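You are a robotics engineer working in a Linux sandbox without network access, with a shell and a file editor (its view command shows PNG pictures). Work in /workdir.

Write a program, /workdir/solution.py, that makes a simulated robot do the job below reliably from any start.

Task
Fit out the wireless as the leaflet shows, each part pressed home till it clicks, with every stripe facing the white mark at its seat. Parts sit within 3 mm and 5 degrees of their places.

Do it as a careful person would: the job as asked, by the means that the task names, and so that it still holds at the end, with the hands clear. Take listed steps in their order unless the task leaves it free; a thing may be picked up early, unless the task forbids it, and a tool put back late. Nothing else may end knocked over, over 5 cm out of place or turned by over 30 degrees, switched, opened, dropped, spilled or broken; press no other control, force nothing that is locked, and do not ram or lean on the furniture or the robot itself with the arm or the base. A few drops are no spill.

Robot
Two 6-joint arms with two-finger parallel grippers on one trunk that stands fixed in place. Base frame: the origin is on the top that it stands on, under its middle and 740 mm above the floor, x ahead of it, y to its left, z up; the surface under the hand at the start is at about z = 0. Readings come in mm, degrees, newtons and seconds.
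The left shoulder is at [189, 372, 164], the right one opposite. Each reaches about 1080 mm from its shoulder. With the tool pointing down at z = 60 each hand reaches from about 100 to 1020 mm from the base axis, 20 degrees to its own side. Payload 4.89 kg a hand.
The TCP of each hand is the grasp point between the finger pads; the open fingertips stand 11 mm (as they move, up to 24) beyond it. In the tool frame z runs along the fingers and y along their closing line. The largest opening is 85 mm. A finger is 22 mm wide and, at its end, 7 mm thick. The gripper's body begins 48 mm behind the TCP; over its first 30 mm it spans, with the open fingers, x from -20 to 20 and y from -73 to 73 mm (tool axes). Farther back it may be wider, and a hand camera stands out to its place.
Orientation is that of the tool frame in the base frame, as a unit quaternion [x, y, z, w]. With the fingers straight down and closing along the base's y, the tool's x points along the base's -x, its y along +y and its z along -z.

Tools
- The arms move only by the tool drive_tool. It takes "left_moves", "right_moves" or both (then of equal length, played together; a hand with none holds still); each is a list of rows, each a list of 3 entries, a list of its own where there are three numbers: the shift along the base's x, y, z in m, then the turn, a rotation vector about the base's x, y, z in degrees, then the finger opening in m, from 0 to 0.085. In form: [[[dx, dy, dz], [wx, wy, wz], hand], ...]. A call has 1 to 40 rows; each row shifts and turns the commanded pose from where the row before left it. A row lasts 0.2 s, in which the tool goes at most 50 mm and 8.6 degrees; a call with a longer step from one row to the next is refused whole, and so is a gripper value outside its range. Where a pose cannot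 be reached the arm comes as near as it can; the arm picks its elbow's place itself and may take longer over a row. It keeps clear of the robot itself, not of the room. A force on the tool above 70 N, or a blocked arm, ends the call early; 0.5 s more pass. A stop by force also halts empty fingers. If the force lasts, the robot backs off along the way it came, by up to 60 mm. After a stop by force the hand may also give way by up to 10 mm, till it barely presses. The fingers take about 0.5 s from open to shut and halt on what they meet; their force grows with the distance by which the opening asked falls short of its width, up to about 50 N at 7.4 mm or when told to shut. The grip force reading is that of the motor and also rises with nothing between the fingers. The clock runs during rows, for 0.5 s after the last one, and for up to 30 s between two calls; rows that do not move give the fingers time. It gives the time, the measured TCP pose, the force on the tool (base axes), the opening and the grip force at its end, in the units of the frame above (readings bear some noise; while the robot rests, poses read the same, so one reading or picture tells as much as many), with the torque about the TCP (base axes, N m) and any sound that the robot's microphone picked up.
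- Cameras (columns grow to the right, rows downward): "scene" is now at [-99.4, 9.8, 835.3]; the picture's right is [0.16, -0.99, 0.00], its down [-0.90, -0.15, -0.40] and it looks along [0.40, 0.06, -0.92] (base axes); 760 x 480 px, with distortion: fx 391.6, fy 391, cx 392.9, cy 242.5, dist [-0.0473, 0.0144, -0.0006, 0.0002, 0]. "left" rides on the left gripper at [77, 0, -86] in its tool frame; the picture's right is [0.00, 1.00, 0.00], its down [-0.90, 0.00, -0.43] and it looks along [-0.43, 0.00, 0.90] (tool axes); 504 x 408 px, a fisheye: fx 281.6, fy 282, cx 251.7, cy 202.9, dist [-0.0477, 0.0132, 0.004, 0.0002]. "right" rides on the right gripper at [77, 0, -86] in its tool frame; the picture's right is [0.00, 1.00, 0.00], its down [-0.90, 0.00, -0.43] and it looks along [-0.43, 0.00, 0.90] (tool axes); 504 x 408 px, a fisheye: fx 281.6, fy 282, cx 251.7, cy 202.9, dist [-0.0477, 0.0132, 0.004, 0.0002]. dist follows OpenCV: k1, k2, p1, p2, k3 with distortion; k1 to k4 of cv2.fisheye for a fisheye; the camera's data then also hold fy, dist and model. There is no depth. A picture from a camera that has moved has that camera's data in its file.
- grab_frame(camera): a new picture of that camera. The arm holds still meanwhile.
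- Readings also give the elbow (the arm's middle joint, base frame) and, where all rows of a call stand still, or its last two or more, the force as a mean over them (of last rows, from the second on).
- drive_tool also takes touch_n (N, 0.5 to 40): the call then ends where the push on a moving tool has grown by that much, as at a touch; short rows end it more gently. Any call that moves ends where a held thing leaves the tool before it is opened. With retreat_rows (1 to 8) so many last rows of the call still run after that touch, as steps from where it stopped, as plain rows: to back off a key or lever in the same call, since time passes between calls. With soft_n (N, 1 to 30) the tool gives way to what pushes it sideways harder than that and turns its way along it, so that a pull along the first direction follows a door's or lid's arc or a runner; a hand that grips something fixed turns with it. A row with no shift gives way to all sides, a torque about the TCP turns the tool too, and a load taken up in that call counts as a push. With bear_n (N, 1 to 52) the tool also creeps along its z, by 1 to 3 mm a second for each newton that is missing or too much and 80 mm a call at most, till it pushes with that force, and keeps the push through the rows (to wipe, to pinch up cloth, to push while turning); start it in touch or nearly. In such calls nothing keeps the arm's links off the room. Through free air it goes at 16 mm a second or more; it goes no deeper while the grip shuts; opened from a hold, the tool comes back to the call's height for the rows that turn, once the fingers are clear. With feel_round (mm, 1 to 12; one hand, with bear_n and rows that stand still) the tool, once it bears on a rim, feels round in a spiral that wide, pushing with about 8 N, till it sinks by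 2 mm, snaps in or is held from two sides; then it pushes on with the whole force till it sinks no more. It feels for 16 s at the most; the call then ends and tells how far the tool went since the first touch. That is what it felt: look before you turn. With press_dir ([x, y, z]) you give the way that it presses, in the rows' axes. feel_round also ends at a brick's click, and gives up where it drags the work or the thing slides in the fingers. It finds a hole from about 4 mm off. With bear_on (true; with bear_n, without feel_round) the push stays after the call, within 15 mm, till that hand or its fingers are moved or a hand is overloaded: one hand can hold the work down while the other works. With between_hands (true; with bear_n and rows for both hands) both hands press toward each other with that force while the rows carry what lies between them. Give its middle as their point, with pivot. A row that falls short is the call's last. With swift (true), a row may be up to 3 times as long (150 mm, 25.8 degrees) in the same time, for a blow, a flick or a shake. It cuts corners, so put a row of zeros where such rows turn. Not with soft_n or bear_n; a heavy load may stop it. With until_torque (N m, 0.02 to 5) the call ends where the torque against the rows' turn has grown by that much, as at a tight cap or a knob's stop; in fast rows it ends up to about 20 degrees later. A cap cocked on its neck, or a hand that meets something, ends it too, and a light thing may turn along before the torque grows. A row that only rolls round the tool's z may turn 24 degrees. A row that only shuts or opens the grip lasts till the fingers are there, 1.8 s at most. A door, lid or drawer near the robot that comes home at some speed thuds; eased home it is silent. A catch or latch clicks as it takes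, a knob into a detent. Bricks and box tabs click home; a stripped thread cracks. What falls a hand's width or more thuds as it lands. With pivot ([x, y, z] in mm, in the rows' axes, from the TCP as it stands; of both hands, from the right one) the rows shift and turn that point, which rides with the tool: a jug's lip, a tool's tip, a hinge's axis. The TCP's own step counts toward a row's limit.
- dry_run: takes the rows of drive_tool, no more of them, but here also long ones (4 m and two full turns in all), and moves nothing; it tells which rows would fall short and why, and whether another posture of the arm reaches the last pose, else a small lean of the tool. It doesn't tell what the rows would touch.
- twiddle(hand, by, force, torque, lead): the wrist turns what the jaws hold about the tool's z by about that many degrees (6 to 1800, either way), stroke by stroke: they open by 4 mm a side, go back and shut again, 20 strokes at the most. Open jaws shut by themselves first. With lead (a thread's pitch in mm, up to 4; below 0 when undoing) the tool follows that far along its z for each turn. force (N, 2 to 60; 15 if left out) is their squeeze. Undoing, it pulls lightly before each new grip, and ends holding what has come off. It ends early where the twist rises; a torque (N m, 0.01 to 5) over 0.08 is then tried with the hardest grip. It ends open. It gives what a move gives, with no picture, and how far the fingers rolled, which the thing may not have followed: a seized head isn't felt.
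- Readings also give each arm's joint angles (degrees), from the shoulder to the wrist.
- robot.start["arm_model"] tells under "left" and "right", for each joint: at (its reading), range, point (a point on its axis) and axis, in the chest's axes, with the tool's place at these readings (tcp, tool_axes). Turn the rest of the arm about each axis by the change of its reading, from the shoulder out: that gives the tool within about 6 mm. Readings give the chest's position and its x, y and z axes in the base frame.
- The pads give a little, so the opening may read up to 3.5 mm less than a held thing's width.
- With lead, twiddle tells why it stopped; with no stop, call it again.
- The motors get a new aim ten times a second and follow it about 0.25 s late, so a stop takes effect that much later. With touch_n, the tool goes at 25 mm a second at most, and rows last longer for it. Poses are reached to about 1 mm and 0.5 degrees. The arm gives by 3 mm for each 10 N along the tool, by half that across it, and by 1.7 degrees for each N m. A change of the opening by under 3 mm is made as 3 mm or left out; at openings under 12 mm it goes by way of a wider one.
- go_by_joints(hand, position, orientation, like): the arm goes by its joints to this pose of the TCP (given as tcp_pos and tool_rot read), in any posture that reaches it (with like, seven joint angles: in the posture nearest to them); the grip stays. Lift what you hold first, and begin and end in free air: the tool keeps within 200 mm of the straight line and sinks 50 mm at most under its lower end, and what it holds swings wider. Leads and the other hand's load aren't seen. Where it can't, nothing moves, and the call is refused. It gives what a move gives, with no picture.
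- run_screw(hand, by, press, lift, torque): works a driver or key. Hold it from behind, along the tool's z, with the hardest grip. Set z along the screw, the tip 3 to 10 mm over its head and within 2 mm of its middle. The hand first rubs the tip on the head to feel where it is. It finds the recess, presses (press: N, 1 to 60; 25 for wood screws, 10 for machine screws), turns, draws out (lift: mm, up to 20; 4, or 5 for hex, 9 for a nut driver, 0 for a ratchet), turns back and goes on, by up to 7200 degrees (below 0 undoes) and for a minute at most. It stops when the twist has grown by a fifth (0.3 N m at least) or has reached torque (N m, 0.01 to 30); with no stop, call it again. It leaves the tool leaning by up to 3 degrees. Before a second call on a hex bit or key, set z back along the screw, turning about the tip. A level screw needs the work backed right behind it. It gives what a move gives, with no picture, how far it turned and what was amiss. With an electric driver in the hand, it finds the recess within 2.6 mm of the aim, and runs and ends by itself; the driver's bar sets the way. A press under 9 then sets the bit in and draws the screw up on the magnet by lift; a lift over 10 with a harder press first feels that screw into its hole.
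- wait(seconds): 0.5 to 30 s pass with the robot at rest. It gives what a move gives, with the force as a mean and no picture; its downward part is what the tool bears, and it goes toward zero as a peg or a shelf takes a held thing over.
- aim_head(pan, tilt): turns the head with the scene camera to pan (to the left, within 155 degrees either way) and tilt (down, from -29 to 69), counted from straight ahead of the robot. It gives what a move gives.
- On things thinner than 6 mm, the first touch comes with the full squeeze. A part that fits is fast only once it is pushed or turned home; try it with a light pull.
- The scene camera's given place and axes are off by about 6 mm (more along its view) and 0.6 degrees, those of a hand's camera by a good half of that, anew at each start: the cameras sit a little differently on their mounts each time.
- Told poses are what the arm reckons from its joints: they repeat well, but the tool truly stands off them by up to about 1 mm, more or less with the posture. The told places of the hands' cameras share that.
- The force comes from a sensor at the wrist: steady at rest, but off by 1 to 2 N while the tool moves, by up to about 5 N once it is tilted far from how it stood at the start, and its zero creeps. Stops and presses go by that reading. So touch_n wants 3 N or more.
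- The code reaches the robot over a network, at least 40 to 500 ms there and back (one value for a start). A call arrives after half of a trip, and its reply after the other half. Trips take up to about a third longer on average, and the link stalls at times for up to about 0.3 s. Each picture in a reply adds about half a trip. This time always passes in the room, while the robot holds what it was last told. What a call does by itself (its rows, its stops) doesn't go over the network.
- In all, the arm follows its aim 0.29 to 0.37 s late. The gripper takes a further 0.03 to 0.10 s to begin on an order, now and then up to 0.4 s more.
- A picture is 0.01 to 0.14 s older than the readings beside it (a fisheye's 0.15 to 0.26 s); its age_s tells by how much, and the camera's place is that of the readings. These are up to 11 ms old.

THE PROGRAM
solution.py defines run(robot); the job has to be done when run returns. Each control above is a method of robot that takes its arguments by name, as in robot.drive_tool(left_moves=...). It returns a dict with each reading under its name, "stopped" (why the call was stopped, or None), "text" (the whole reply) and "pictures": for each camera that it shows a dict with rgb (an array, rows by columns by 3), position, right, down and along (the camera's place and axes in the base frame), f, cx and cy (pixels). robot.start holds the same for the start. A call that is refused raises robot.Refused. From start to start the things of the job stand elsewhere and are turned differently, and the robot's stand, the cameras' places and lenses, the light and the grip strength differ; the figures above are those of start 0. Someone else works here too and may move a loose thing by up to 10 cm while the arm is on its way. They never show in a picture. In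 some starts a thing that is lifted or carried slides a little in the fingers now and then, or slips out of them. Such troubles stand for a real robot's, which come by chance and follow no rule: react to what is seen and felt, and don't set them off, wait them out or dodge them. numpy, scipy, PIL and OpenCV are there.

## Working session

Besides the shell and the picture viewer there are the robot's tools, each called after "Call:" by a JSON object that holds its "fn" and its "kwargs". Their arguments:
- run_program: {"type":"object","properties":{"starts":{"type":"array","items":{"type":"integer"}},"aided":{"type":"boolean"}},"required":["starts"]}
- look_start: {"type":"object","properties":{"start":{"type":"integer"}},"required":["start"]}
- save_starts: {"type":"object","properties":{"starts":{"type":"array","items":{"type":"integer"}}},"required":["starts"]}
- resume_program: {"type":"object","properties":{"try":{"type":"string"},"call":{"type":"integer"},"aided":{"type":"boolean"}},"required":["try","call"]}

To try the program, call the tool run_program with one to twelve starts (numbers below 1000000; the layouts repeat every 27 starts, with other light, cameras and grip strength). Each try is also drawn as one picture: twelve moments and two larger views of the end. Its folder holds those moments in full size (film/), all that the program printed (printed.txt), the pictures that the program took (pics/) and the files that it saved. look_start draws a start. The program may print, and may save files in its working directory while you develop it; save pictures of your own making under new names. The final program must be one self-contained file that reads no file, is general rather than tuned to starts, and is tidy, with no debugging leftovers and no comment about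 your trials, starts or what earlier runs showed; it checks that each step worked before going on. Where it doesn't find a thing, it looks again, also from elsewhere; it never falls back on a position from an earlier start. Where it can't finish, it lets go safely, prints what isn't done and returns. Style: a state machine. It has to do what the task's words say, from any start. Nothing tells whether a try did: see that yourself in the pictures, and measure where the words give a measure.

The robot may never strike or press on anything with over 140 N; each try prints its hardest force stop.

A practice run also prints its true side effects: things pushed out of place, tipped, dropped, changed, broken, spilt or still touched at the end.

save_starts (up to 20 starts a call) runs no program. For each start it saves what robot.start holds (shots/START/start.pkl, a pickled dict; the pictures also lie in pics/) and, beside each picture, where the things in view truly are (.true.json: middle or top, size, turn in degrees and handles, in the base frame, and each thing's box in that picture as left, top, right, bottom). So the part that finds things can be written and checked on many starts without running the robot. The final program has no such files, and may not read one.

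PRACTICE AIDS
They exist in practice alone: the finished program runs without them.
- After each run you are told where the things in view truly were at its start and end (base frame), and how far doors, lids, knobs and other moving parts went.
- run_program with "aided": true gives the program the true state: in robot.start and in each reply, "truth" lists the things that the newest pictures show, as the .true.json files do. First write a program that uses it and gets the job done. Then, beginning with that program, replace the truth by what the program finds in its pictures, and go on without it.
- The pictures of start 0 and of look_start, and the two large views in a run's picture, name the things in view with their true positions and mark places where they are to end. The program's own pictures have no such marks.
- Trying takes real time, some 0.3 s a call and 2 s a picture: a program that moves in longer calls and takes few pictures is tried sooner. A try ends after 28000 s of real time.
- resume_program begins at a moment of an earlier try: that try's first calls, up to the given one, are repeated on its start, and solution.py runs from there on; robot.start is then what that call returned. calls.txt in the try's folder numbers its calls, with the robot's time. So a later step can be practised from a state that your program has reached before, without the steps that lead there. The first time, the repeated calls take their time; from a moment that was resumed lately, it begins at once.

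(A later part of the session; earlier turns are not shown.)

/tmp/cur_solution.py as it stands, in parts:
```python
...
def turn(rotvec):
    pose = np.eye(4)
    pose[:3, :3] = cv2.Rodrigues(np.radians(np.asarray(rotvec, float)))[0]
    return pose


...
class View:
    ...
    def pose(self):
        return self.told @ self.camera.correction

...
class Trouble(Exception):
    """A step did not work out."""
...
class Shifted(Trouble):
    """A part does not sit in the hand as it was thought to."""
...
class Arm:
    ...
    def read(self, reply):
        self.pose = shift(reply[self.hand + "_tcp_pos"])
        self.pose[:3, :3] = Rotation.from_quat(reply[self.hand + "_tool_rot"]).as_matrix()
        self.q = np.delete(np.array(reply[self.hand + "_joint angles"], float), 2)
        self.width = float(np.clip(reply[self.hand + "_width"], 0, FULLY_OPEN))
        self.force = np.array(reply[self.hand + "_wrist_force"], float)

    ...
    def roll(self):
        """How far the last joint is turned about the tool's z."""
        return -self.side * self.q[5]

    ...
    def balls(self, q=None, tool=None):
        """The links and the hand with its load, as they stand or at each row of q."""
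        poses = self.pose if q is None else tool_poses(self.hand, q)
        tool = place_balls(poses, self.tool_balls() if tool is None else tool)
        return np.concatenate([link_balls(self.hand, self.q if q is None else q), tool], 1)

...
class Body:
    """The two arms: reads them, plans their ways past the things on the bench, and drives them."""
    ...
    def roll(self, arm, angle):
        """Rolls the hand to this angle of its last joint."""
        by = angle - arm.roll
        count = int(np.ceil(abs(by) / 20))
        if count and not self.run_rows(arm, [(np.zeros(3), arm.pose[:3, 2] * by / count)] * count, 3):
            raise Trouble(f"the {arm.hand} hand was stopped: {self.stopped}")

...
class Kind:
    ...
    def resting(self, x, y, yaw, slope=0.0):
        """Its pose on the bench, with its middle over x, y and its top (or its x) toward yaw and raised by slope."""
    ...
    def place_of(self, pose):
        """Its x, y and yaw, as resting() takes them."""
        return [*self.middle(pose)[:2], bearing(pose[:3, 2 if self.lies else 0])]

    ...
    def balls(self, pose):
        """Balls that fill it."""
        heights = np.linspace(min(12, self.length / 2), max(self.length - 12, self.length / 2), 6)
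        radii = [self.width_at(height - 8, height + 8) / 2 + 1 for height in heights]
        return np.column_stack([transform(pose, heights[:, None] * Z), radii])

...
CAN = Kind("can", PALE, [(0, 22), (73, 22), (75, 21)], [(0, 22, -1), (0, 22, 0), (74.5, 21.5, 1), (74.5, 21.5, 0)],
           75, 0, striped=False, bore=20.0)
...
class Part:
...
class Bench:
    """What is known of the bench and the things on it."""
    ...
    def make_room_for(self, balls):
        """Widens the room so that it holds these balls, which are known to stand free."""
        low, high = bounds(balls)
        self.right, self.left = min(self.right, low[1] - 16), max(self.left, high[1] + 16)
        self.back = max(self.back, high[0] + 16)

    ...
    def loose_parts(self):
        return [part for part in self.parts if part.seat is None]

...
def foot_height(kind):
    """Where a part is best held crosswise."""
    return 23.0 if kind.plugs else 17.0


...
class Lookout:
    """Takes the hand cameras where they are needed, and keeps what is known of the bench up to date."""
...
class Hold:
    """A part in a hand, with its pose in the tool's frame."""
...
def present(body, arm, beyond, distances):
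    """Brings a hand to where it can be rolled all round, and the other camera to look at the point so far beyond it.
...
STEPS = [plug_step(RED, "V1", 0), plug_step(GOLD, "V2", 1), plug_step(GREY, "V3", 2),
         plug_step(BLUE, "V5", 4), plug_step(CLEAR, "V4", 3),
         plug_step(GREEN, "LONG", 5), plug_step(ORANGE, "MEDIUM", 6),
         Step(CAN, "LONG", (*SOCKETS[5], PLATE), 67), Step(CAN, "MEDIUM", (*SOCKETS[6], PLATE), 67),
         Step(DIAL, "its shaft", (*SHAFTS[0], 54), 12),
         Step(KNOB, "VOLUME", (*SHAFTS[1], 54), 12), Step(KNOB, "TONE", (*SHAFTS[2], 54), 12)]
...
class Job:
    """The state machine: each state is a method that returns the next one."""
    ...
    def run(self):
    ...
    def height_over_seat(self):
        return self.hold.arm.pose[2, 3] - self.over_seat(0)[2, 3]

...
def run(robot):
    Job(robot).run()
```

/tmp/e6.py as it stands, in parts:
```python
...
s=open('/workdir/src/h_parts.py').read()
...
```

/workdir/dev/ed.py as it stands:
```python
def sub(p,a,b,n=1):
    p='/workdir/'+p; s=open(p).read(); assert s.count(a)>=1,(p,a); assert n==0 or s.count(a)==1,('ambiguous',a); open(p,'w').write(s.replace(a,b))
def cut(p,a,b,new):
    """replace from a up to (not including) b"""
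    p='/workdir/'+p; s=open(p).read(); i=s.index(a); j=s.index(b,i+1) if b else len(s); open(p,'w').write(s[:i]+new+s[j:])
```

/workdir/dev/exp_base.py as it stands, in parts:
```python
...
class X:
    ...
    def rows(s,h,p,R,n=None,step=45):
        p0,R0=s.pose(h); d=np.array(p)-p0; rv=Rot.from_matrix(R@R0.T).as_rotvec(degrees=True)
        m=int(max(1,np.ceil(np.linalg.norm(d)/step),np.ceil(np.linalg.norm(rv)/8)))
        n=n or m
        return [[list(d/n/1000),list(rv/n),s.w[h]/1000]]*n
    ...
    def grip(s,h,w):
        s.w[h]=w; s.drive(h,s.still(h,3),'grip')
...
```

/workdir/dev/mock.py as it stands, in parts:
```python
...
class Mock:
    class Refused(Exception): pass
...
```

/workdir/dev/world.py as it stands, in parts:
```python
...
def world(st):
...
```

```bash
cd /workdir && cat src/f_sight.py src/g_case.py
```

```text
# ---------------------------------------------------------------- finding things by their colours

COLOURS = {  # tones relative to the wood, and how far they spread
    "wood": ([0.0, 0.0, 0.0], [0.25, 0.026, 0.045]),
    "rack": ([0.0, 0.075, 0.03], [0.2, 0.03, 0.05]),
    "cream": ([0.08, -0.09, 0.04], [0.16, 0.025, 0.04]),
    "black": ([-1.2, -0.1, 0.21], [0.35, 0.07, 0.08]),
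    "grey": ([-0.25, -0.15, 0.27], [0.25, 0.045, 0.05]),
    "glass": ([-0.03, -0.09, 0.16], [0.18, 0.04, 0.05]),
    "white": ([0.35, -0.15, 0.26], [0.22, 0.045, 0.06]),
    "red": ([-0.7, 0.72, 0.17], [0.3, 0.17, 0.08]),
    "gold": ([-0.33, 0.05, -0.34], [0.28, 0.05, 0.1]),
    "green": ([-0.76, -0.68, -0.21], [0.3, 0.18, 0.1]),
    "orange": ([-0.55, 0.42, -0.35], [0.3, 0.08, 0.11]),
    "blue": ([-0.7, -0.4, 0.73], [0.3, 0.13, 0.13]),
    "brown": ([-0.8, 0.27, -0.01], [0.3, 0.08, 0.09])}

PALE, DARK, WOODEN = "grey white glass", "brown black", "wood rack cream"


def colour_shares(tones):
    """How likely each colour is, given the tones."""
    odds = {}
    for name, (mean, spread) in COLOURS.items():
        off = np.square((tones - np.float32(mean)) / np.float32(spread)) @ np.ones(3, np.float32)
        odds[name] = np.float32(np.prod(spread) ** -0.5) / (1 + off / 6) ** 5
    total = sum(odds.values()) + 0.01
    return {name: value / total for name, value in odds.items()}


def patch(x_range, y_range, step=4.0):
    """Points (x, y) that cover a rectangle."""
    xs, ys = (np.linspace(a, b, int(abs(b - a) / step) + 1) for a, b in (x_range, y_range))
    return grid(xs, ys).reshape(-1, 3)[:, :2]


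def ring(radius, count=16, centre=(0, 0)):
    return heading(np.arange(count) * 360 / count)[:, :2] * radius + centre


def border(half_x, half_y, step=12.0):
    return np.concatenate([patch((-half_x, half_x), (y, y), step) for y in (-half_y, half_y)]
                          + [patch((x, x), (-half_y, half_y), step) for x in (-half_x, half_x)])


class Map:
    """The colours that the views show on a level plane, seen from above."""

    def __init__(self, views, height, area, step, hiding=()):
        self.origin, self.step = np.array([area[0], area[2]], float), step
        self.cells = grid(np.arange(area[0], area[1], step), np.arange(area[2], area[3], step), height)
        total, weights = np.zeros(self.cells.shape, np.float32), np.zeros(self.cells.shape[:2], np.float32)
        for view in views:
            distance = np.linalg.norm(self.cells - view.eye, axis=2)
            near = distance < 2.0 * (view.eye[2] - height)
            points = self.cells[near]
            if len(points):
                pixels = view.project(points)
                seen = view.shows(points, pixels)
                for solid in hiding:
                    seen &= ~solid.hides(view.eye, points)
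                weight = seen * ((view.eye[2] - height) / distance[near]) ** 8 * (400 / distance[near]) ** 5
                weight *= np.where(lookup(view.rgb, pixels)[:, 0] > 250, 0.1, 1.0)
                total[near] += lookup(view.tones, pixels) * weight[:, None]
                weights[near] += weight
        self.seen = np.pad(weights[1:-1, 1:-1] > 0, 1)
        self.tones = total / (weights[..., None] + 1e-12)
        self.shares = {name: share * self.seen for name, share in colour_shares(self.tones).items()}

    def layer(self, colours):
        return sum(self.shares[name] for name in colours.split())

    def scores(self, pattern, places):
        """How well a pattern (points, colours, weight) fits at each of the places (x, y, yaw)."""
        along = heading(places[:, 2]).astype(np.float32)[:, None, :2] / self.step
        centres = ((places[:, None, :2] - self.origin) / self.step).astype(np.float32)
        score = 0.0
        for points, colours, weight in pattern:
            points = points.astype(np.float32)
            pixels = centres + along * points[:, :1] + along[..., ::-1] * np.float32([-1, 1]) * points[:, 1:]
            score = score + weight * lookup(self.layer(colours), pixels).mean(1)
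        return score

    def best(self, pattern, spacing, yaws, but=()):
        """The score and the place (x, y, yaw) where the pattern fits best; its origin has its first colour."""
        stride = max(1, round(spacing / self.step))
        likely = cv2.blur(self.layer(pattern[0][1]), (2 * stride + 1,) * 2)[::stride, ::stride].ravel()
        centres = self.cells[::stride, ::stride, :2].reshape(-1, 2)
        for place in but:
            likely[np.linalg.norm(centres - place[:2], axis=1) < 45] = 0
        centres = centres[np.argsort(-likely)[:min(4000, max(1, np.sum(likely > 0.2)))]]
        places = np.concatenate([np.repeat(centres, len(yaws), 0), np.tile(yaws, len(centres))[:, None]], 1)
        sparse = [(points[np.linspace(0, len(points) - 1, 11).astype(int)], *rest) for points, *rest in pattern]
        for stage, count in ((sparse, 1500), (pattern, 8)):
            places = places[np.argsort(-self.scores(stage, places))[:count]]
        steps = np.array(list(itertools.product((-1, 0, 1), repeat=3))) * [spacing, spacing, np.ptp(yaws[:2])]
        for scale in (0.6, 0.6, 0.4, 0.25, 0.12):
            trials = places[:, None] + scale * steps
            scores = self.scores(pattern, trials.reshape(-1, 3)).reshape(len(places), -1)
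            places = trials[np.arange(len(places)), scores.argmax(1)]
        return scores.max(), places[scores.max(1).argmax()]

    def erase(self, solids, margin=0.0):
        """Blanks the cells in the solids."""
        for solid in solids:
            extent = np.abs(solid.pose[:3, :3]) @ solid.half + margin
            corners = solid.pose[:2, 3] + np.outer([-1, 1], extent[:2])
            low, high = np.maximum(corners - self.origin, 0) / self.step
            window = np.s_[int(low[1]):int(high[1]) + 2, int(low[0]):int(high[0]) + 2]
            inside = solid.distance(self.cells[window]) < margin
            for share in self.shares.values():
                share[window][inside] = 0


# ---------------------------------------------------------------- the case, and the cameras' true seats

PLATE, SOCKET_TOP = 50.0, 65.0
SOCKETS = [(x, 52.0) for x in (-120.0, -60.0, 0.0, 60.0, 120.0)] + [(-120.0, -40.0), (120.0, -40.0)]
SHAFTS = [(0.0, -40.0), (-60.0, -45.0), (60.0, -45.0)]
PRINTS = ([(x, 20.0, 10, 7) for x, _ in SOCKETS[:5]]  # middle and half size of the labels on the plate
          + [(-120.0, -79.0, 19, 6), (120.0, -79.0, 21, 6), (-60.0, -69.0, 20, 6), (60.0, -69.0, 18, 6),
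             (0.0, -72.0, 7, 7), (0.0, -15.0, 22, 8)])
GRAIN = 0.5
CASE_PATTERN = [(patch((-145, 145), (-80, 80), 20), "black grey brown", 0.4),
                (border(170, 105), "wood rack cream", 0.4), (border(152, 87), "wood rack cream", -0.4),
                (np.concatenate([ring(9, 4, socket) for socket in SOCKETS]), "brown", 0.2)]


@dataclass
class Landmark:
    centre: np.ndarray
    image: np.ndarray

    def points(self, reach=0.0):
        half_y, half_x = (np.array(self.image.shape) - 1) / 2 * GRAIN + reach
        return self.centre + grid(np.arange(-half_x, half_x + 0.1, GRAIN), np.arange(-half_y, half_y + 0.1, GRAIN))

    def in_sight(self, view, case, solids):
        points = transform(case, self.points()[::6, ::6].reshape(-1, 3))
        steep = angle_between(view.eye - points.mean(0), Z) < 52
        return steep and view.shows(points).all() and not any(solid.hides(view.eye, points).any() for solid in solids)

    def spot(self, view, case, reach):
        """The pixel at which the view shows this mark, or None."""
        around = lookup(view.grey, view.project(transform(case, self.points(reach))))
        fit = cv2.matchTemplate(around, self.image, cv2.TM_CCOEFF_NORMED)
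        row, col = np.unravel_index(fit.argmax(), fit.shape)
        if fit.max() < 0.65 or not (0 < row < len(fit) - 1 and 0 < col < len(fit) - 1):
            return None
        offset = np.array([col + summit(fit[row, col - 1:col + 2]), row + summit(fit[row - 1:row + 2, col]), 0])
        return view.project(transform(case, self.centre + offset * GRAIN - [reach, reach, 0]))


def summit(three):
    """Where the parabola through three values has its top, counted from the middle one."""
    return (three[0] - three[2]) / (2 * (three[0] - 2 * three[1] + three[2]) - 1e-9)


def socket_landmark(x, y):
    """A socket from above: the middle hole, the eight pin holes and the white mark."""
    mark = Landmark(np.array([x, y, SOCKET_TOP]), np.zeros((57, 49), np.float32))
    p = (mark.points() - mark.centre)[..., :2]
    holes = np.linalg.norm(p[:, :, None] - heading(22.5 + 45 * np.arange(8))[:, :2] * 9.3, axis=3).min(2)
    mark.image[np.linalg.norm(p, axis=2) < 4.6] = -0.7
    mark.image[holes < 1.4] = -0.8
    mark.image[(np.abs(p[..., 0]) < 2.3) & (p[..., 1] < -11.0)] = 1.0
    mark.image = cv2.GaussianBlur(mark.image, (0, 0), 1.3)
    return mark


def learn_prints(views, case, solids):
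    """The labels on the plate as these views show them, to find the case by once its sockets are filled."""
    marks = []
    for x, y, half_x, half_y in PRINTS:
        mark = Landmark(np.array([x, y, PLATE]), np.zeros((int(2 * half_y / GRAIN) + 1, int(2 * half_x / GRAIN) + 1)))
        points = transform(case, mark.points())
        images = [lookup(view.grey, view.project(points)) for view in views if mark.in_sight(view, case, solids)]
        if images:
            mark.image = np.median(images, 0)
            marks.append(mark)
    return marks


def fit_case(views, case, marks, solids, reach, calibrate=False):
    """The case's pose from landmarks within reach of where they are expected; None unless enough of them agree.

    With calibrate, the seats of the views' cameras are corrected too.
    """
    cameras = list({view.camera for view in views}) if calibrate else []
    slack = np.array([100, 100, 100 if reach > 10 else 0.3] + [10, 10, 10, 1, 1, 1] * len(cameras))
    sought = [(view, mark) for view in views for mark in marks if mark.in_sight(view, case, solids)]
    least = max(3, 0.5 * len(sought)) if reach > 10 else 2
    x, start = np.zeros(len(slack)), case

    def placed(x):
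        for camera, seat in zip(cameras, x[3:].reshape(-1, 6)):
            camera.correction = shift(seat[:3]) @ turn(seat[3:])
        return start @ upright([x[0], x[1], 0], x[2])

    def errors(x):
        pose = placed(x)
        return np.array([view.project(transform(pose, point)) - pixel for view, point, pixel in found])

    for window in (reach, 3):
        found = [(view, mark.centre, mark.spot(view, case, window)) for view, mark in sought]
        found = [each for each in found if each[2] is not None]
        if len(found) < least:
            return None
        x = least_squares(lambda x: np.append(errors(x), x / slack), x, loss="soft_l1", f_scale=0.5).x
        case = placed(x)
    fit_case.info = (len(sought), np.round(np.sort(np.linalg.norm(errors(x), axis=1)), 1)[-8:])  # DEV
    return case if np.sum(np.linalg.norm(errors(x), axis=1) < 1.8) >= max(least, 0.6 * len(found)) else None
```

```bash
cd /workdir && cat src/h_parts.py
```

```text
# ---------------------------------------------------------------- the parts

BASE_RADIUS, BASE_LOW, BASE_HIGH, STRIPE_RADIUS = 15.0, 14.0, 34.0, 16.0
BASE = [(0, 4), (3, 4), (3, 10.5), (BASE_LOW, 10.5), (BASE_LOW, BASE_RADIUS), (BASE_HIGH, BASE_RADIUS)]
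BASE_RIMS = [(BASE_LOW, BASE_RADIUS, -1), (BASE_HIGH, BASE_RADIUS, 0)]


@dataclass(eq=False)
class Kind:
    """A kind of part. Its frame stands at its foot, with z to its top and the stripe toward -y."""
    name: str
    colour: str
    outline: list  # height and radius, from the foot up
    rims: list  # height, radius and the way that the face beside it looks (0 for a change of colour)
    hold: float  # height of the TCP when it is held from above
    lean: float = 90.0  # of its axis above the level, as it rests on the bench
    striped: bool = True
    bore: float = 0.0  # radius of the opening in its foot
    side_lean: float = 0.0  # of a standing kind that has fallen on its side

    def __post_init__(self):
        self.heights, self.radii = np.array(self.outline, float).T
        self.length, self.radius = self.heights[-1], self.radii.max()
        self.plugs, self.lies = self.outline[:len(BASE)] == BASE, self.lean < 45
        self.crown = self.heights[self.radii > 4.5][-1]  # where its body ends, below any cap

    def radius_at(self, height):
        return np.interp(height, self.heights + 1e-6 * np.arange(len(self.heights)), self.radii, 0, 0)

    def width_at(self, low, high):
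        """Its greatest width between two heights."""
        return 2 * self.radius_at(np.linspace(low, high, 16)).max()

    def resting(self, x, y, yaw, slope=0.0):
        """Its pose on the bench, with its middle over x, y and its top (or its x) toward yaw and raised by slope."""
        if not self.lies and not slope:
            return upright([x, y, 0], yaw)
        lean = np.radians(self.lean + slope)
        axis = heading(yaw) * np.cos(lean) + Z * np.sin(lean)
        rise = np.max(self.radii * np.cos(lean) - (self.heights - self.length / 2) * np.sin(lean))
        return frame([x, y, rise], axis, np.cross(axis, heading(yaw + 90))) @ shift(-Z * self.length / 2)

    def middle(self, pose):
        return transform(pose, Z * self.length / 2)

    def place_of(self, pose):
        """Its x, y and yaw, as resting() takes them."""
        return [*self.middle(pose)[:2], bearing(pose[:3, 2 if self.lies else 0])]

    def askew(self, pose):
        """By how much its axis leans otherwise than when it rests as usual."""
        return abs(90 - angle_between(pose[:3, 2], Z) - self.lean)

    def end_for_end(self, pose):
        return pose @ shift(Z * self.length) @ turn(X * 180)

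    @cached_property
    def slabs(self):
        """Cylinders (low, high, radius) that hold it."""
        cuts = [0.0]
        for height in np.arange(1.0, self.length):
            if np.ptp(self.radius_at(np.arange(cuts[-1] + 0.5, height + 1))) > 3 and height - cuts[-1] > 3:
                cuts.append(height)
        cuts.append(self.length)
        return [(low, high, self.width_at(low + 0.5, high - 0.5) / 2) for low, high in zip(cuts, cuts[1:])]

    def solids(self, pose):
        return [cylinder(pose, *slab) for slab in self.slabs]

    def balls(self, pose):
        """Balls that fill it."""
        heights = np.linspace(min(12, self.length / 2), max(self.length - 12, self.length / 2), 6)
        radii = [self.width_at(height - 8, height + 8) / 2 + 1 for height in heights]
        return np.column_stack([transform(pose, heights[:, None] * Z), radii])

    @cached_property
    def skin(self):
        """Points all over it and at its middle, as balls of no size."""
        heights = np.linspace(0, self.length, 8)
        rings = [*self.outline, *zip(heights, self.radius_at(heights)), (self.length / 2, 0)]
        return np.concatenate([np.insert(ring(radius, 12), [2, 2], [z, 0], 1) for z, radius in rings])

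    @cached_property
    def fillings(self):
        """Points well inside it, with the colours that they show in; clear glass only pales what is behind it."""
        def inside(low, high):
            heights = np.linspace(low, high, 4)
            return np.concatenate([np.insert(ring(0.65 * self.radius_at(z), 5), [2, 2], [z, 0], 1) for z in heights])

        base = [(inside(BASE_LOW + 4, BASE_HIGH - 6), "black grey" if self is CLEAR else "black")] * self.plugs
        return base + [(inside(BASE_HIGH + 8 if self.plugs else 4, self.crown - 6), self.colour)] * (self is not CLEAR)

    def cover(self, low, high, inset=2.5):
        """Points within its side view between two heights, counted from its middle."""
        points = patch((low + inset, high - inset), (-24, 24), 3)
        return points[np.abs(points[:, 1]) < self.radius_at(points[:, 0]) - inset] - [self.length / 2, 0]

    def flanks(self, low, high, beyond=5.0):
        heights = np.arange(low, high, 4)
        radii = self.radius_at(heights) + beyond
        return np.concatenate([np.stack([heights, side * radii], 1) for side in (-1, 1)]) - [self.length / 2, 0]

    @cached_property
    def pattern(self):
        """How it looks on a map."""
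        if not self.lies:
            inside = np.concatenate([ring(share * self.radius, 12) for share in (0.3, 0.5, 0.8)])
            around = np.concatenate([ring(self.radius + 5), ring(self.radius + 12)])
            mark = patch((0, 0), (-4, -13), 1.5) if self.striped else inside
            return [(inside, self.colour, 0.8 if self.striped else 0.5), (mark, DARK + " gold grey", 0.5),
                    (around, self.colour, -0.8)]
        low, half = BASE_HIGH if self.plugs else 0.0, self.length / 2
        around = np.concatenate([self.flanks(low + 2, self.crown), patch((self.crown + 5 - half,) * 2, (-10, 10))])
        if not self.plugs:
            around = np.concatenate([around, patch((-5 - half,) * 2, (-16, 16))])
            return [(self.cover(0, self.crown), self.colour, 1.0), (around, self.colour + " black", -0.6)]
        return [(self.cover(low, self.crown), self.colour, 0.6), (around, self.colour, -0.4),
                (self.cover(BASE_LOW, BASE_HIGH), "black", 0.4), (self.flanks(BASE_LOW, BASE_HIGH), "black", -0.15)]

    def edges(self, eye):
        """Points on the edges that an eye (in its frame) sees, and the way along the edge at each."""
        away, side = np.hypot(eye[0], eye[1]), bearing(eye)
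        heights = np.arange(BASE_LOW + 2 if self.plugs else 2, self.crown - 1, 2.5)
        radii = self.radius_at(heights)
        slopes = self.radius_at(heights + 0.5) - self.radius_at(heights - 0.5)
        cosines = (radii + slopes * (eye[2] - heights)) / away
        keep = (np.abs(cosines) < 0.9) & (np.abs(slopes) < 1.2)
        points, ways = [], []
        from_side = self.lies or away > 1.5 * abs(eye[2])
        for sign in (-1, 1) if from_side else ():
            out = heading(side + sign * np.degrees(np.arccos(cosines[keep])))
            points.append(out * radii[keep, None] + Z * heights[keep, None])
            ways.append(out * slopes[keep, None] + Z)
        for height, radius, facing in self.rims:
            out = heading(side + np.arange(0, 360, 10))
            near = (out @ eye - radius) / away
            seen = (near > 0) != (facing * (eye[2] - height) > 0)
            out = out[seen & ((np.abs(near) > 0.35) | (not from_side))]
            points.append(out * radius + Z * height)
            ways.append(np.cross(Z, out))
        if self.bore and eye[2] < -0.2 * away:
            out = heading(np.arange(0, 360, 10.0))
            points.append(out * self.bore)
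            ways.append(np.cross(Z, out))
        return np.concatenate(points), np.concatenate(ways)


def valve(name, colour, bulb, cap, hold, lean):
    top = bulb[-1][0]
    return Kind(name, colour, BASE + bulb + [(top, 3.3), (top + 7, 3.3)] * cap, BASE_RIMS, hold, lean)


def coil(name, colour):
    return Kind(name, colour, BASE + [(34, 14.2), (62, 14.2), (66, 13.5)], BASE_RIMS + [(66, 13.5, 1)], 67, -3)


RED = valve("red valve", "red", [(34, 14.7), (74, 14.7), (79, 13.2), (82, 10.3), (84, 5)], True, 80, -1)
GOLD = valve("gold valve", "gold", [(34, 14.7), (82, 14.7), (87, 13.2), (90, 10.3), (92, 5)], True, 88, -1)
GREY = valve("grey valve", PALE, [(34, 14.6), (66, 18.2), (73, 18.3), (78, 16.8), (84, 12.3), (87, 11.7),
                                  (96, 11.5), (98, 9), (99, 5)], True, 83, 3)
BLUE = valve("blue valve", "blue", [(34, 14.3), (66, 17.7), (76, 18.1), (80, 17), (86, 12), (89, 11.3),
                                    (99, 11.2), (102, 7)], False, 84, 3)
CLEAR = valve("clear valve", PALE, [(34, 14.3), (72, 19.3), (85, 19.6), (89, 18), (95, 13), (98, 12),
                                    (109, 11.8), (112, 7)], False, 92, 5)
GREEN, ORANGE = coil("green coil", "green"), coil("orange coil", "orange")
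CAN = Kind("can", PALE, [(0, 22), (73, 22), (75, 21)], [(0, 22, -1), (0, 22, 0), (74.5, 21.5, 1), (74.5, 21.5, 0)],
           75, 0, striped=False, bore=20.0)
SKIRT = 3.0
DIAL = Kind("dial", "cream", [(0, 24), (SKIRT, 24), (SKIRT, 14.6), (21, 14.6)],
            [(0, 24, -1), (SKIRT, 24, 1), (21, 14.6, 1)], 29, side_lean=-27.0)
KNOB = Kind("knob", "brown", [(0, 13), (18, 13)], [(0, 13, -1), (18, 13, 1)], 28, striped=False)

SURELY, PLAINLY, FAINTLY = 0.6, 0.53, 0.42  # scores of a part's fit to pictures
RESTING_SLACK = {True: (1.2, 6, 6, 8, 2), False: (5, 5, 0.2, 0.2, 0.2)}  # for lying and for standing parts


def fit_outline(kind, sightings, guess, slack, reach=3.0):
    """Fits the part's edges to views, each given with the pose of the frame that the part is fixed in.

    The slack is how far the guess may be off along its axes and about its x and y. Returns the pose in that
    frame and the share of the edge points that found an edge.
    """
    pivot = shift(Z * kind.length / 2)
    pose, moved, share = guess, np.zeros(5), 0.0
    offsets = np.linspace(-3, 3, 25)
    for blur in reach * np.geomspace(1, 0.01, 16):
        rows, targets, weights, hits = [], [], [], []
        for view, holder in sightings:
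            place = holder @ pose
            points, ways = kind.edges(transform(inverse(place), view.eye))
            world = transform(place, points)
            pixels = view.project(world)
            distance = np.linalg.norm(world - view.eye, axis=1)
            clear = view.camera.sees(pixels, 6) & (lookup(view.blocked, pixels, cv2.INTER_NEAREST) > distance + 20)
            if clear.sum() < 8:
                continue
            points, ways, world, pixels = points[clear], ways[clear], world[clear], pixels[clear]
            normals = unit(view.project(transform(place, points + 0.1 * ways)) - pixels)[:, ::-1] * [1, -1]
            pulls = np.sum((view.project(world[:, None] + place[:3, :3].T) - pixels[:, None]) * normals[:, None], 2)
            twists = np.cross(points - pivot[:3, 3], pulls)[:, :2] * np.pi / 180
            spread = max(1.1, blur * view.camera.focal[0] / distance.mean())
            along = pixels[:, None] + normals[:, None] * (offsets * spread)[:, None]
            inner, outer = (lookup(view.colours, along + side * normals[:, None]) for side in (-0.75, 0.75))
            strength = np.sum((outer - inner) ** 2, 2)
            votes = (strength / (1 + strength / 2500)) ** 1.5 * np.exp(-offsets ** 2 / 2) + 1e-3
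            rows.append(np.concatenate([pulls, twists], 1))
            targets.append(votes @ offsets * spread / votes.sum(1) * 1.4)
            middle = strength[:, 9:16].max(1)
            weights.append(middle / (middle + 120) / spread ** 2)
            hits.append((middle > 60) & (middle > 0.7 * strength[:, 4:21].max(1)))
        if not rows:
            return guess, 0.0
        rows, targets, weights = np.concatenate(rows), np.concatenate(targets), np.concatenate(weights)
        prior = 4 / np.square(slack)
        change = np.linalg.solve(rows.T * weights @ rows + np.diag(prior), rows.T * weights @ targets - prior * moved)
        moved += change
        pose = pose @ pivot @ shift(change[:3]) @ turn([*change[3:], 0]) @ inverse(pivot)
        share = np.concatenate(hits).mean()
    return pose, share


def colour_fits(kind, sightings, poses):
    """For each of the poses, the share of the part's inside that shows in its colours."""
    fits, counts = np.zeros((2, len(poses)))
    for view, holder in sightings:
        for points, colours in kind.fillings:
            points = place_balls(holder @ poses, points)[..., :3]
            pixels = view.project(points)
            shown = view.shows(points, pixels)
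            fits += np.sum(lookup(view.layer(colours), pixels) * shown, 1)
            counts += shown.sum(1)
    return fits / np.maximum(counts, 12)


def bore_shows(sightings, pose):
    """1 if a foot that faces a view has a shaft's dark hole in its middle, -1 if it has none; else 0."""
    view, foot = min(((view, holder @ pose) for view, holder in sightings),
                     key=lambda each: unit(each[0].eye - each[1][:3, 3]) @ each[1][:3, 2])
    if unit(view.eye - foot[:3, 3]) @ foot[:3, 2] > -0.3:
        return 0
    middle, around = (lookup(view.grey, view.project(transform(foot, np.insert(points, 2, 0, 1))))
                      for points in (patch((-2, 2), (-2, 2), 1), ring(7)))
    return 1 if middle.min() < np.median(around) - 0.3 else -1


def fit_and_score(kind, sightings, guess, slack):
    """How plainly the sightings show the part near the guess, and its pose."""
    pose, share = fit_outline(kind, sightings, guess, slack, reach=4.0)
    if kind.plugs:
        return 0.7 * share + 0.3 * colour_fits(kind, sightings, pose[None])[0], pose
    return share + (0 if kind.lies else 0.15 * bore_shows(sightings, pose)), pose


def best_fit(kind, sightings, guesses, slack):
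    """The best score and pose from the first of the guesses, which is favoured, and the likeliest others."""
    guesses = np.array(guesses)
    others = guesses[1:][np.argsort(-colour_fits(kind, sightings, guesses)[1:])[:10]]
    fits = [fit_and_score(kind, sightings, guess, slack) for guess in [guesses[0], *others]]
    return max([fits[0]] + [(score - 0.03, pose) for score, pose in fits[1:]], key=lambda fit: fit[0])


def fit_resting(kind, views, guess):
    """The pose of a part on the bench, from a guess that may be some way off along its axis."""
    sightings = [(view, np.eye(4)) for view in views]
    fits = [fit_outline(kind, sightings, guess @ shift(Z * along), RESTING_SLACK[kind.lies])
            for along in ((0, -6, 6) if kind.lies else (0,))]
    return max(fits, key=lambda fit: fit[1])


def mouth_darkness(view, pose):
    """How much darker than the wood a can's foot end looks."""
    disc = np.column_stack([np.concatenate([ring(8, 8), ring(14, 12)]), np.zeros(20)])
    return -np.median(lookup(view.tones, view.project(transform(pose, disc)))[:, 0])


def shows_anode(view, pose):
    """Whether a pale valve is darker along its middle than at its flanks, as only the clear one is."""
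    def shade(offsets):
        return np.median(lookup(view.tones, view.project(middle + np.outer(offsets, side)[:, None]))[..., 0])

    middle = transform(pose, np.arange(56, 78, 2.0)[:, None] * Z)
    side = unit(np.cross(view.eye - pose[:3, 3], pose[:3, 2]))
    return shade([-2, 0, 2]) - shade([-13, -10, 10, 13]) < -0.07


def shade_round(view, pose, angles):
    """The brightness of a base at these angles round its axis."""
    points = heading(angles) * STRIPE_RADIUS + np.arange(17.0, 31.5, 1.5)[:, None, None] * Z
    return np.median(lookup(view.grey, view.project(transform(pose, points))), 0)


def stripe_in(shades):
    """The index at which a stripe stands out most from shades taken a degree apart, and by how much it does."""
    core, flank = np.convolve(shades, np.ones(11) / 11, "same"), np.convolve(shades, np.ones(5) / 5, "same")
    contrast = core[15:-15] - np.maximum(flank[2:-28], flank[28:-2])
    best = 15 + contrast.argmax()
    near = np.arange(best - 13, best + 14)
    weights = np.clip(shades[near] - core[best] + 0.7 * contrast.max(), 0, 0.5 * abs(contrast.max())) + 1e-9
    return near @ weights / weights.sum(), contrast.max()


def dial_turned(view, pose):
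    """The dial's pose, turned so that its -y lies along the black stripe; and how plainly that shows."""
    stripe = np.array([[0, -r, 21.3] for r in np.arange(1.5, 13.0)] + [[0, -r, 4.0] for r in np.arange(17, 23.0)])

    def contrast(yaws, offsets, inside, outside):
        across = np.add.outer(offsets, [-outside, -inside, inside, outside])
        local = stripe + across[..., None, None] * X
        points = transform(pose, np.einsum("aij,bcdj->abcdi", spins(yaws)[:, :3, :3], local))
        a, b, c, d = np.moveaxis(lookup(view.grey, view.project(points)), 2, 0)
        return np.sqrt(np.maximum(a - b, 0) * np.maximum(d - c, 0)).mean(2).max(1)

    yaws = np.arange(0, 360, 4.0)
    plain = contrast(yaws, np.array([-1.0, 0, 1]), 0.8, 3.2)
    yaws = yaws[plain.argmax()] + np.arange(-14, 14.1, 0.5)
    fine = contrast(yaws, np.arange(-2, 2.1, 0.1), 1.1, 2.1)
    best = np.average(yaws, weights=np.maximum(fine - 0.9 * fine.max(), 1e-9))
    return pose @ turn(Z * best), plain.max()


def stripe_off(kind, view, pose):
    """By how much an upright part's stripe is seen to be turned from the pose's -y; 0 if none shows."""
    if kind.plugs:
        index, contrast = stripe_in(shade_round(view, pose, -90 + np.arange(-45.0, 46)))
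        return index - 45 if contrast > 0.3 else 0.0
    return wrap(bearing(dial_turned(view, pose)[0][:3, 0]) - bearing(pose[:3, 0])) if kind.striped else 0.0
```

```bash
cd /workdir && cat dev/mock.py dev/world.py build.py
```

```text
"""kinematic stand-in for the robot (no pictures)"""
import pickle,json,numpy as np
from scipy.spatial.transform import Rotation as Rot
class Mock:
    class Refused(Exception): pass
    def __init__(s,S,start,truth=None):
        s.S=S; s.start=pickle.load(open(f'/workdir/shots/{start}/start.pkl','rb')); s.r=dict(s.start); s.t=0; s.truth=truth or json.load(open(f'/workdir/shots/{start}/pics/000_scene.true.json'))['things']
        s.pose={}; s.mount={}; s.calls=0; s.hold={}
        for h in('left','right'):
            P=np.eye(4); P[:3,3]=s.start[h+'_tcp_pos']; P[:3,:3]=Rot.from_quat(s.start[h+'_tool_rot']).as_matrix(); s.pose[h]=P
            s.mount[h]=np.linalg.inv(P)@S['picture_pose'](s.start['pictures'][h])
    def drive_tool(s,left_moves=None,right_moves=None,**k):
        s.r=dict(s.r); s.r['stopped']=None; s.calls+=1
        for h,rows in(('left',left_moves),('right',right_moves)):
            if not rows: continue
            assert len(rows)<=40
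            P=s.pose[h]
            for d,w,o in rows:
                assert np.linalg.norm(d)<=.05 and (np.linalg.norm(w)<=8.6 or np.linalg.norm(w)<=24 and np.linalg.norm(d)<1e-6),(d,w)
                P=P.copy(); P[:3,3]+=np.array(d)*1000; P[:3,:3]=Rot.from_rotvec(w,degrees=True).as_matrix()@P[:3,:3]; s.t+=.2
            s.t+=.8; q=s.S["joint_angles"](h,P)[0]
            if np.isnan(q[0]): print("mock: short"); continue
            s.pose[h]=P
            s.r[h+'_tcp_pos']=P[:3,3]; s.r[h+'_tool_rot']=Rot.from_matrix(P[:3,:3]).as_quat(); s.r[h+'_joint angles']=np.insert(q,2,0); s.r[h+'_width']=o*1000 if o>0 else s.hold[h]
        s.r['time']=s.t
        return s.r
    def grab_frame(s,camera):
        C=s.pose[camera]@s.mount[camera]; p=dict(s.start['pictures'][camera]); p.update(position=C[:3,3],right=C[:3,0],down=C[:3,1],along=C[:3,2]); s.t+=1
        return dict(pictures={camera:p},truth=s.truth)
exec(open('/workdir/dev/ds.py').read())
exec(open('/workdir/dev/mock.py').read())
K={'red':RED,'gold':GOLD,'grey':GREY,'blue':BLUE,'clear':CLEAR,'green':GREEN,'orange':ORANGE,'screening':CAN,'tuning':DIAL,'fluted':KNOB}
poses=pickle.load(open('/workdir/dev/poses.pkl','rb')); calib=pickle.load(open('/workdir/dev/calib.pkl','rb'))
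def world(st):
    T=pickle.load(open(glob.glob(f'/workdir/runs/01[123]_start{st}/log.pkl')[0],'rb'))['truth']
    b=Bench(); b.unexplored=[]; b.case=calib[st][0]; up=lambda t:upright([*t['centre'][:2],0],t['yaw'])
    b.fixtures[LEAFLET]=up(tfind(T,'leaflet')[0]); c=[t for t in T if 'coffer' in t['name']][0]; b.fixtures[COFFER]=upright([*c['centre'][:2],0],-84)
    b.fixtures[RACKS[0]]=up(tfind(T,'long valve rack')[0])@shift(-30*X); b.fixtures[RACKS[1]]=up(tfind(T,'short valve rack')[0])
    b.right=c['centre'][1]-220; b.left=max(540,c['centre'][1]+1135); b.edges=(min(b.right,-540),b.left)
    order=[RED,GOLD,GREY,BLUE,CLEAR,GREEN,ORANGE,CAN,DIAL,KNOB]
    b.parts=sorted([Part(K[n],shift(np.r_[(c-K[n].middle(P))[:2],0])@P) for n,P,c in poses[st]],key=lambda p:order.index(p.kind))
    return b,Body(Mock(globals(),st),b)
"""build.py final | build.py dev [ONLY list]"""
import glob,sys
text=''.join(open(p).read() for p in sorted(glob.glob('/workdir/src/*.py')))
if sys.argv[1]=='final': text=''.join(l for l in text.splitlines(True) if '# DEV' not in l)
else: text+='\nONLY = '+(sys.argv[2] if len(sys.argv)>2 else 'None')+'\n'+open('/workdir/dev/harness.py').read()
open('/workdir/solution.py','w').write(text.rstrip()+'\n')
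```

View /workdir/runs/031_start102/film.png

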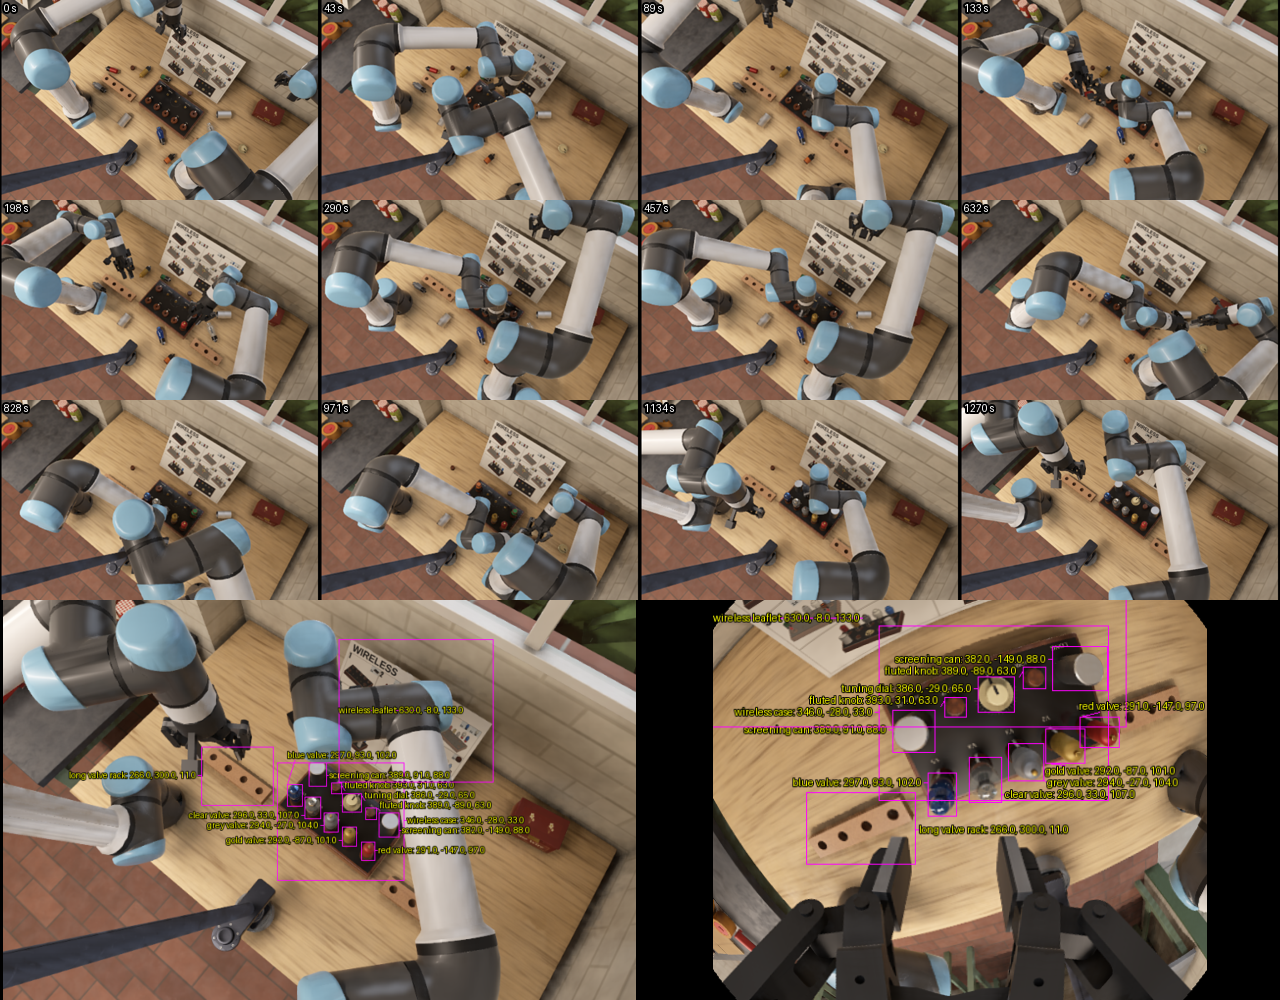

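```bash
cd /workdir && cat > dev/fuzz.py <<'E'
"""fuzz.py "[layouts]" seed : the state machine with random failures; looks for crashes and endless loops"""
import sys
_a=sys.argv[1:]; sys.argv=sys.argv[:1]
exec(open('/workdir/dev/world.py').read())
import collections,traceback
rng=np.random.default_rng(int(_a[1])); P=lambda p:rng.random()<p
_p=print; print=lambda *a:None
class V: pass
Body.look=lambda self,arm:V()
def near(self,view,point,reach=150,blank=()):
    for p in self.loose_parts():
        if p.pose is None and p is JOB.part and JOB.hold is None and P(.6): p.pose=p.kind.resting(*p.kind.place_of(HOME[p]))
    return [p for p in self.loose_parts() if p.pose is not None and P(.9)]
Bench.find_parts_near=near
Bench.find_parts=lambda self,views,area,wanted,blank=():near(self,0,0)
Bench.find_fixtures=lambda *a:None
Lookout.tour=lambda self:[V()]
def again(self):
    if P(.2): raise Trouble('the case was not found again')
Lookout.find_case_again=again
def fallen(self,part,views,area,blank):
    if P(.8):
        k=part.kind; x,y,yaw=k.place_of(HOME[part]); part.mouth_known=False
        part.pose=k.resting(x,y,yaw) if P(.7) else k.resting(x,y,rng.uniform(0,360),rng.choice([90-k.lean,-90-k.lean]) if k.lies else rng.choice([k.side_lean-90,-180]))
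Lookout.find_fallen=fallen
Hold.refit=lambda self,*a:rng.choice([1,0.5],p=[.85,.15])
best_fit=lambda k,s,g,*a:(rng.choice([1,.3],p=[.85,.15]),g[0])
Part.shows_in=lambda *a:P(.9)
Lookout.case_stayed=lambda *a:P(.93)
mouth_darkness=lambda *a:rng.choice([0,.5,1.])
_take=take
def take(body,arm,kind,grip,from_top):
    body.robot.hold[arm.hand]=grip.width-.4 if P(.93) else 0; return _take(body,arm,kind,grip,from_top)
def measure(body,hold):
    for r in present(body,hold.arm,hold.kind.hold-foot_height(hold.kind)-12,[150,180]):
        body.roll(hold.arm,r)
        if P(.03): raise Shifted('not where it should be in the hand')
    if hold.kind.striped:
        if P(.05): raise Trouble('stripe not made out')
        if not hold.stripe_known: hold.pose=hold.pose@turn(Z*rng.uniform(0,360)); hold.stripe_known=True
dial_turned=lambda views,pose:(pose@turn(Z*rng.choice([0,0,3])),1)
fit_outline=lambda k,s,p,*a,**kw:(p,rng.choice([1,0],p=[.7,.3]))
stripe_off=lambda *a:0
_drive=Mock.drive_tool
def drive(s,left_moves=None,right_moves=None,**k):
    h='left' if left_moves else 'right'; rows=left_moves or right_moves; why=None; now=STATE[0]
    if P(.002): raise s.Refused('refused')
    if P(.004): rows,why=rows[:rng.integers(1,len(rows)+1)],'force'
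    elif 'touch_n' in k and P(.06): rows,why=rows[:rng.integers(1,len(rows)+1)],'touch'
    elif 'until_torque' in k and P(.9) and len(rows)>10: rows,why=rows[:len(rows)//2],'torque'
    elif 'touch_n' in k and now=='lower' and JOB.hold:
        z=JOB.height_over_seat()
        if z+sum(r[0][2] for r in rows)*1000<0: rows,why=[[[0,0,(min(z,TOUCH[0])-z)/1000/3],[0,0,0],rows[0][2]]]*3,'touch'
    if 'feel_round' in k and P(.7): rows=[[[0,0,(1.5-JOB.height_over_seat())/1000/3],[0,0,0],rows[0][2]]]*3
    if P(.004):
        for a in ('left','right'):
            if P(.7): s.hold[a]=0; s.r[a+'_width']=0 if getattr(JOB.body,a).opening==0 else s.r[a+'_width']
    r=_drive(s,**{h+'_moves':rows}); r['stopped']=why
    r['heard']='snap' if now in('press','tamp') and P(.5) or now in('lower','feel_round','turn_dial') and P(.01) else None
    return r
Mock.drive_tool=drive
STATE=['']; TOUCH=[1.5]; cnt=collections.Counter()
def _wrap(name):
    f=getattr(Job,name)
    def g(self):
        STATE[0]=name; cnt[name]+=1; TRAIL.append(name)
        if name=='lower': TOUCH[0]=rng.choice([1.5,1.5,1.5,7,14,65 if self.step.kind is CAN else 12])
        if name=='recover': TRAIL.append(f'({self.trouble})')
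        if len(TRAIL)>2500: raise RuntimeError('endless')
        return f(self)
    g.__name__=name; setattr(Job,name,g)
for _n in 'plan_ahead next_step search approach grasp find_in_hand pass_to_top pass_back measure lay_down come_over_seat lower feel_round align centre_key turn_dial press tamp inspect recover finish'.split(): _wrap(_n)
for st in eval(_a[0]):
    b,body=world(st); JOB=job=Job(body.robot); job.bench,job.body=b,body; job.lookout=Lookout(body,b); TRAIL=[]
    HOME={p:p.pose for p in b.parts}; body.robot.hold=dict(left=0,right=0); t0=time.process_time()
    for a in body.arms: b.make_room_for(a.balls()[0])
    job.survey=job.plan_ahead
    try: job.run()
    except Exception: _p(''.join(traceback.format_exc().splitlines(True)[-9:]),TRAIL[-14:])
    _p(st,f'cpu{time.process_time()-t0:.0f} states{len(TRAIL)}',[s.kind.name for s in STEPS if s not in job.done],flush=True)
_p(dict(cnt))
E
(timeout 560 python3 dev/fuzz.py "range(0,27,4)" 1 > /tmp/t/f1.txt 2>&1 &) ; timeout 560 python3 dev/fuzz.py "range(1,27,4)" 2 > /tmp/t/f2.txt 2>&1; sleep 5; cat /tmp/t/f1.txt /tmp/t/f2.txt | cut -c1-400
```

```text
0 cpu64 states219 ['red valve']
4 cpu119 states274 []
8 cpu59 states243 []
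12 cpu39 states201 []
16 cpu62 states239 []
20 cpu50 states206 ['clear valve']
1 cpu68 states199 []
5 cpu60 states218 ['grey valve', 'green coil', 'can']
9 cpu62 states268 []
13 cpu47 states197 ['knob']
17 cpu53 states255 []
21 cpu62 states218 ['orange coil', 'can']
25 cpu61 states230 ['orange coil', 'can', 'dial']
{'plan_ahead': 82, 'next_step': 91, 'approach': 144, 'grasp': 113, 'pass_to_top': 99, 'recover': 110, 'find_in_hand': 39, 'measure': 112, 'come_over_seat': 133, 'lower': 117, 'press': 84, 'inspect': 82, 'search': 24, 'lay_down': 20, 'align': 94, 'centre_key': 60, 'feel_round': 26, 'pass_back': 14, 'tamp': 16, 'turn_dial': 8, 'finish': 7}
```

```bash
cd /workdir && python3 - <<'E'
exec(open('/workdir/dev/ed.py').read())
sub('/workdir/dev/fuzz.py',"        STATE[0]=name; cnt[name]+=1; TRAIL.append(name)\n","        if name=='next_step' and self.step and self.step not in self.done and not self.step.fetches: _p('  LEFT',self.step.kind.name,self.troubles,TRAIL[-6:])\n        STATE[0]=name; cnt[name]+=1; TRAIL.append(name)\n")
E
(timeout 500 python3 dev/fuzz.py "[0,4,8,12,16,20]" 1 > /tmp/t/f1.txt 2>&1 &) ; timeout 500 python3 dev/fuzz.py "range(1,27,4)" 2 > /tmp/t/f2.txt 2>&1; sleep 5; cat /tmp/t/f1.txt /tmp/t/f2.txt | cut -c1-300
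```

```text
0 cpu67 states219 ['red valve']
4 cpu103 states274 []
8 cpu57 states243 []
12 cpu39 states201 []
16 cpu52 states239 []
20 cpu40 states206 ['clear valve']
{'plan_ahead': 76, 'next_step': 78, 'approach': 114, 'grasp': 96, 'pass_to_top': 85, 'measure': 106, 'come_over_seat': 113, 'lower': 97, 'feel_round': 28, 'recover': 98, 'align': 87, 'centre_key': 55, 'press': 74, 'inspect': 73, 'find_in_hand': 35, 'pass_back': 11, 'tamp': 15, 'lay_down': 14, 'turn_
1 cpu67 states199 []
5 cpu56 states218 ['grey valve', 'green coil', 'can']
9 cpu59 states268 []
13 cpu44 states197 ['knob']
17 cpu53 states255 []
21 cpu47 states218 ['orange coil', 'can']
25 cpu51 states230 ['orange coil', 'can', 'dial']
{'plan_ahead': 82, 'next_step': 91, 'approach': 144, 'grasp': 113, 'pass_to_top': 99, 'recover': 110, 'find_in_hand': 39, 'measure': 112, 'come_over_seat': 133, 'lower': 117, 'press': 84, 'inspect': 82, 'search': 24, 'lay_down': 20, 'align': 94, 'centre_key': 60, 'feel_round': 26, 'pass_back': 14, 'Traceback (most recent call last):
  File "<stdin>", line 2, in <module>
  File "<string>", line 2, in sub
FileNotFoundError: [Errno 2] No such file or directory: '/workdir//workdir/dev/fuzz.py'
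```

```bash
cd /workdir && cat dev/ed.py && python3 - <<'E'
exec(open('/workdir/dev/ed.py').read())
sub('dev/fuzz.py',"        STATE[0]=name; cnt[name]+=1; TRAIL.append(name)\n","        if name=='next_step' and self.step and self.step not in self.done and not self.step.fetches: _p('  LEFT',self.step.kind.name,self.troubles,TRAIL[-6:])\n        STATE[0]=name; cnt[name]+=1; TRAIL.append(name)\n")
E
(timeout 500 python3 dev/fuzz.py "[0,4,8,12,16,20]" 1 > /tmp/t/f1.txt 2>&1 &) ; timeout 500 python3 dev/fuzz.py "range(1,27,4)" 2 > /tmp/t/f2.txt 2>&1; sleep 5; cat /tmp/t/f1.txt /tmp/t/f2.txt | grep LEFT | cut -c1-300
```

```text
def sub(p,a,b,n=1):
    p='/workdir/'+p; s=open(p).read(); assert s.count(a)>=1,(p,a); assert n==0 or s.count(a)==1,('ambiguous',a); open(p,'w').write(s.replace(a,b))
def cut(p,a,b,new):
    """replace from a up to (not including) b"""
    p='/workdir/'+p; s=open(p).read(); i=s.index(a); j=s.index(b,i+1) if b else len(s); open(p,'w').write(s[:i]+new+s[j:])
  LEFT red valve 2 ['align', 'centre_key', 'press', 'inspect', 'recover', '(the case was not found again)']
  LEFT clear valve 1 ['align', 'centre_key', 'press', 'inspect', 'recover', '(the left arm was stopped: force)']
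  LEFT grey valve 2 ['align', 'centre_key', 'press', 'inspect', 'recover', '(the case was not found again)']
  LEFT green coil 13 ["(the green coil's key is not in its keyway)", 'recover', '(the left arm was stopped: force)', 'lay_down', 'pass_back', 'lay_down']
  LEFT can 0 ['align', 'centre_key', 'press', 'inspect', 'plan_ahead', 'next_step']
  LEFT knob 1 ['lower', 'feel_round', 'press', 'inspect', 'recover', '(the case was not found again)']
  LEFT orange coil 4 ['centre_key', 'press', 'tamp', 'inspect', 'recover', '(the case was not found again)']
  LEFT can 0 ['lower', 'align', 'press', 'inspect', 'plan_ahead', 'next_step']
  LEFT orange coil 2 ['align', 'centre_key', 'press', 'inspect', 'recover', '(the left arm was stopped: force)']
  LEFT can 0 ['feel_round', 'align', 'press', 'inspect', 'plan_ahead', 'next_step']
  LEFT dial 2 ['align', 'turn_dial', 'press', 'inspect', 'recover', '(the case was not found again)']
```

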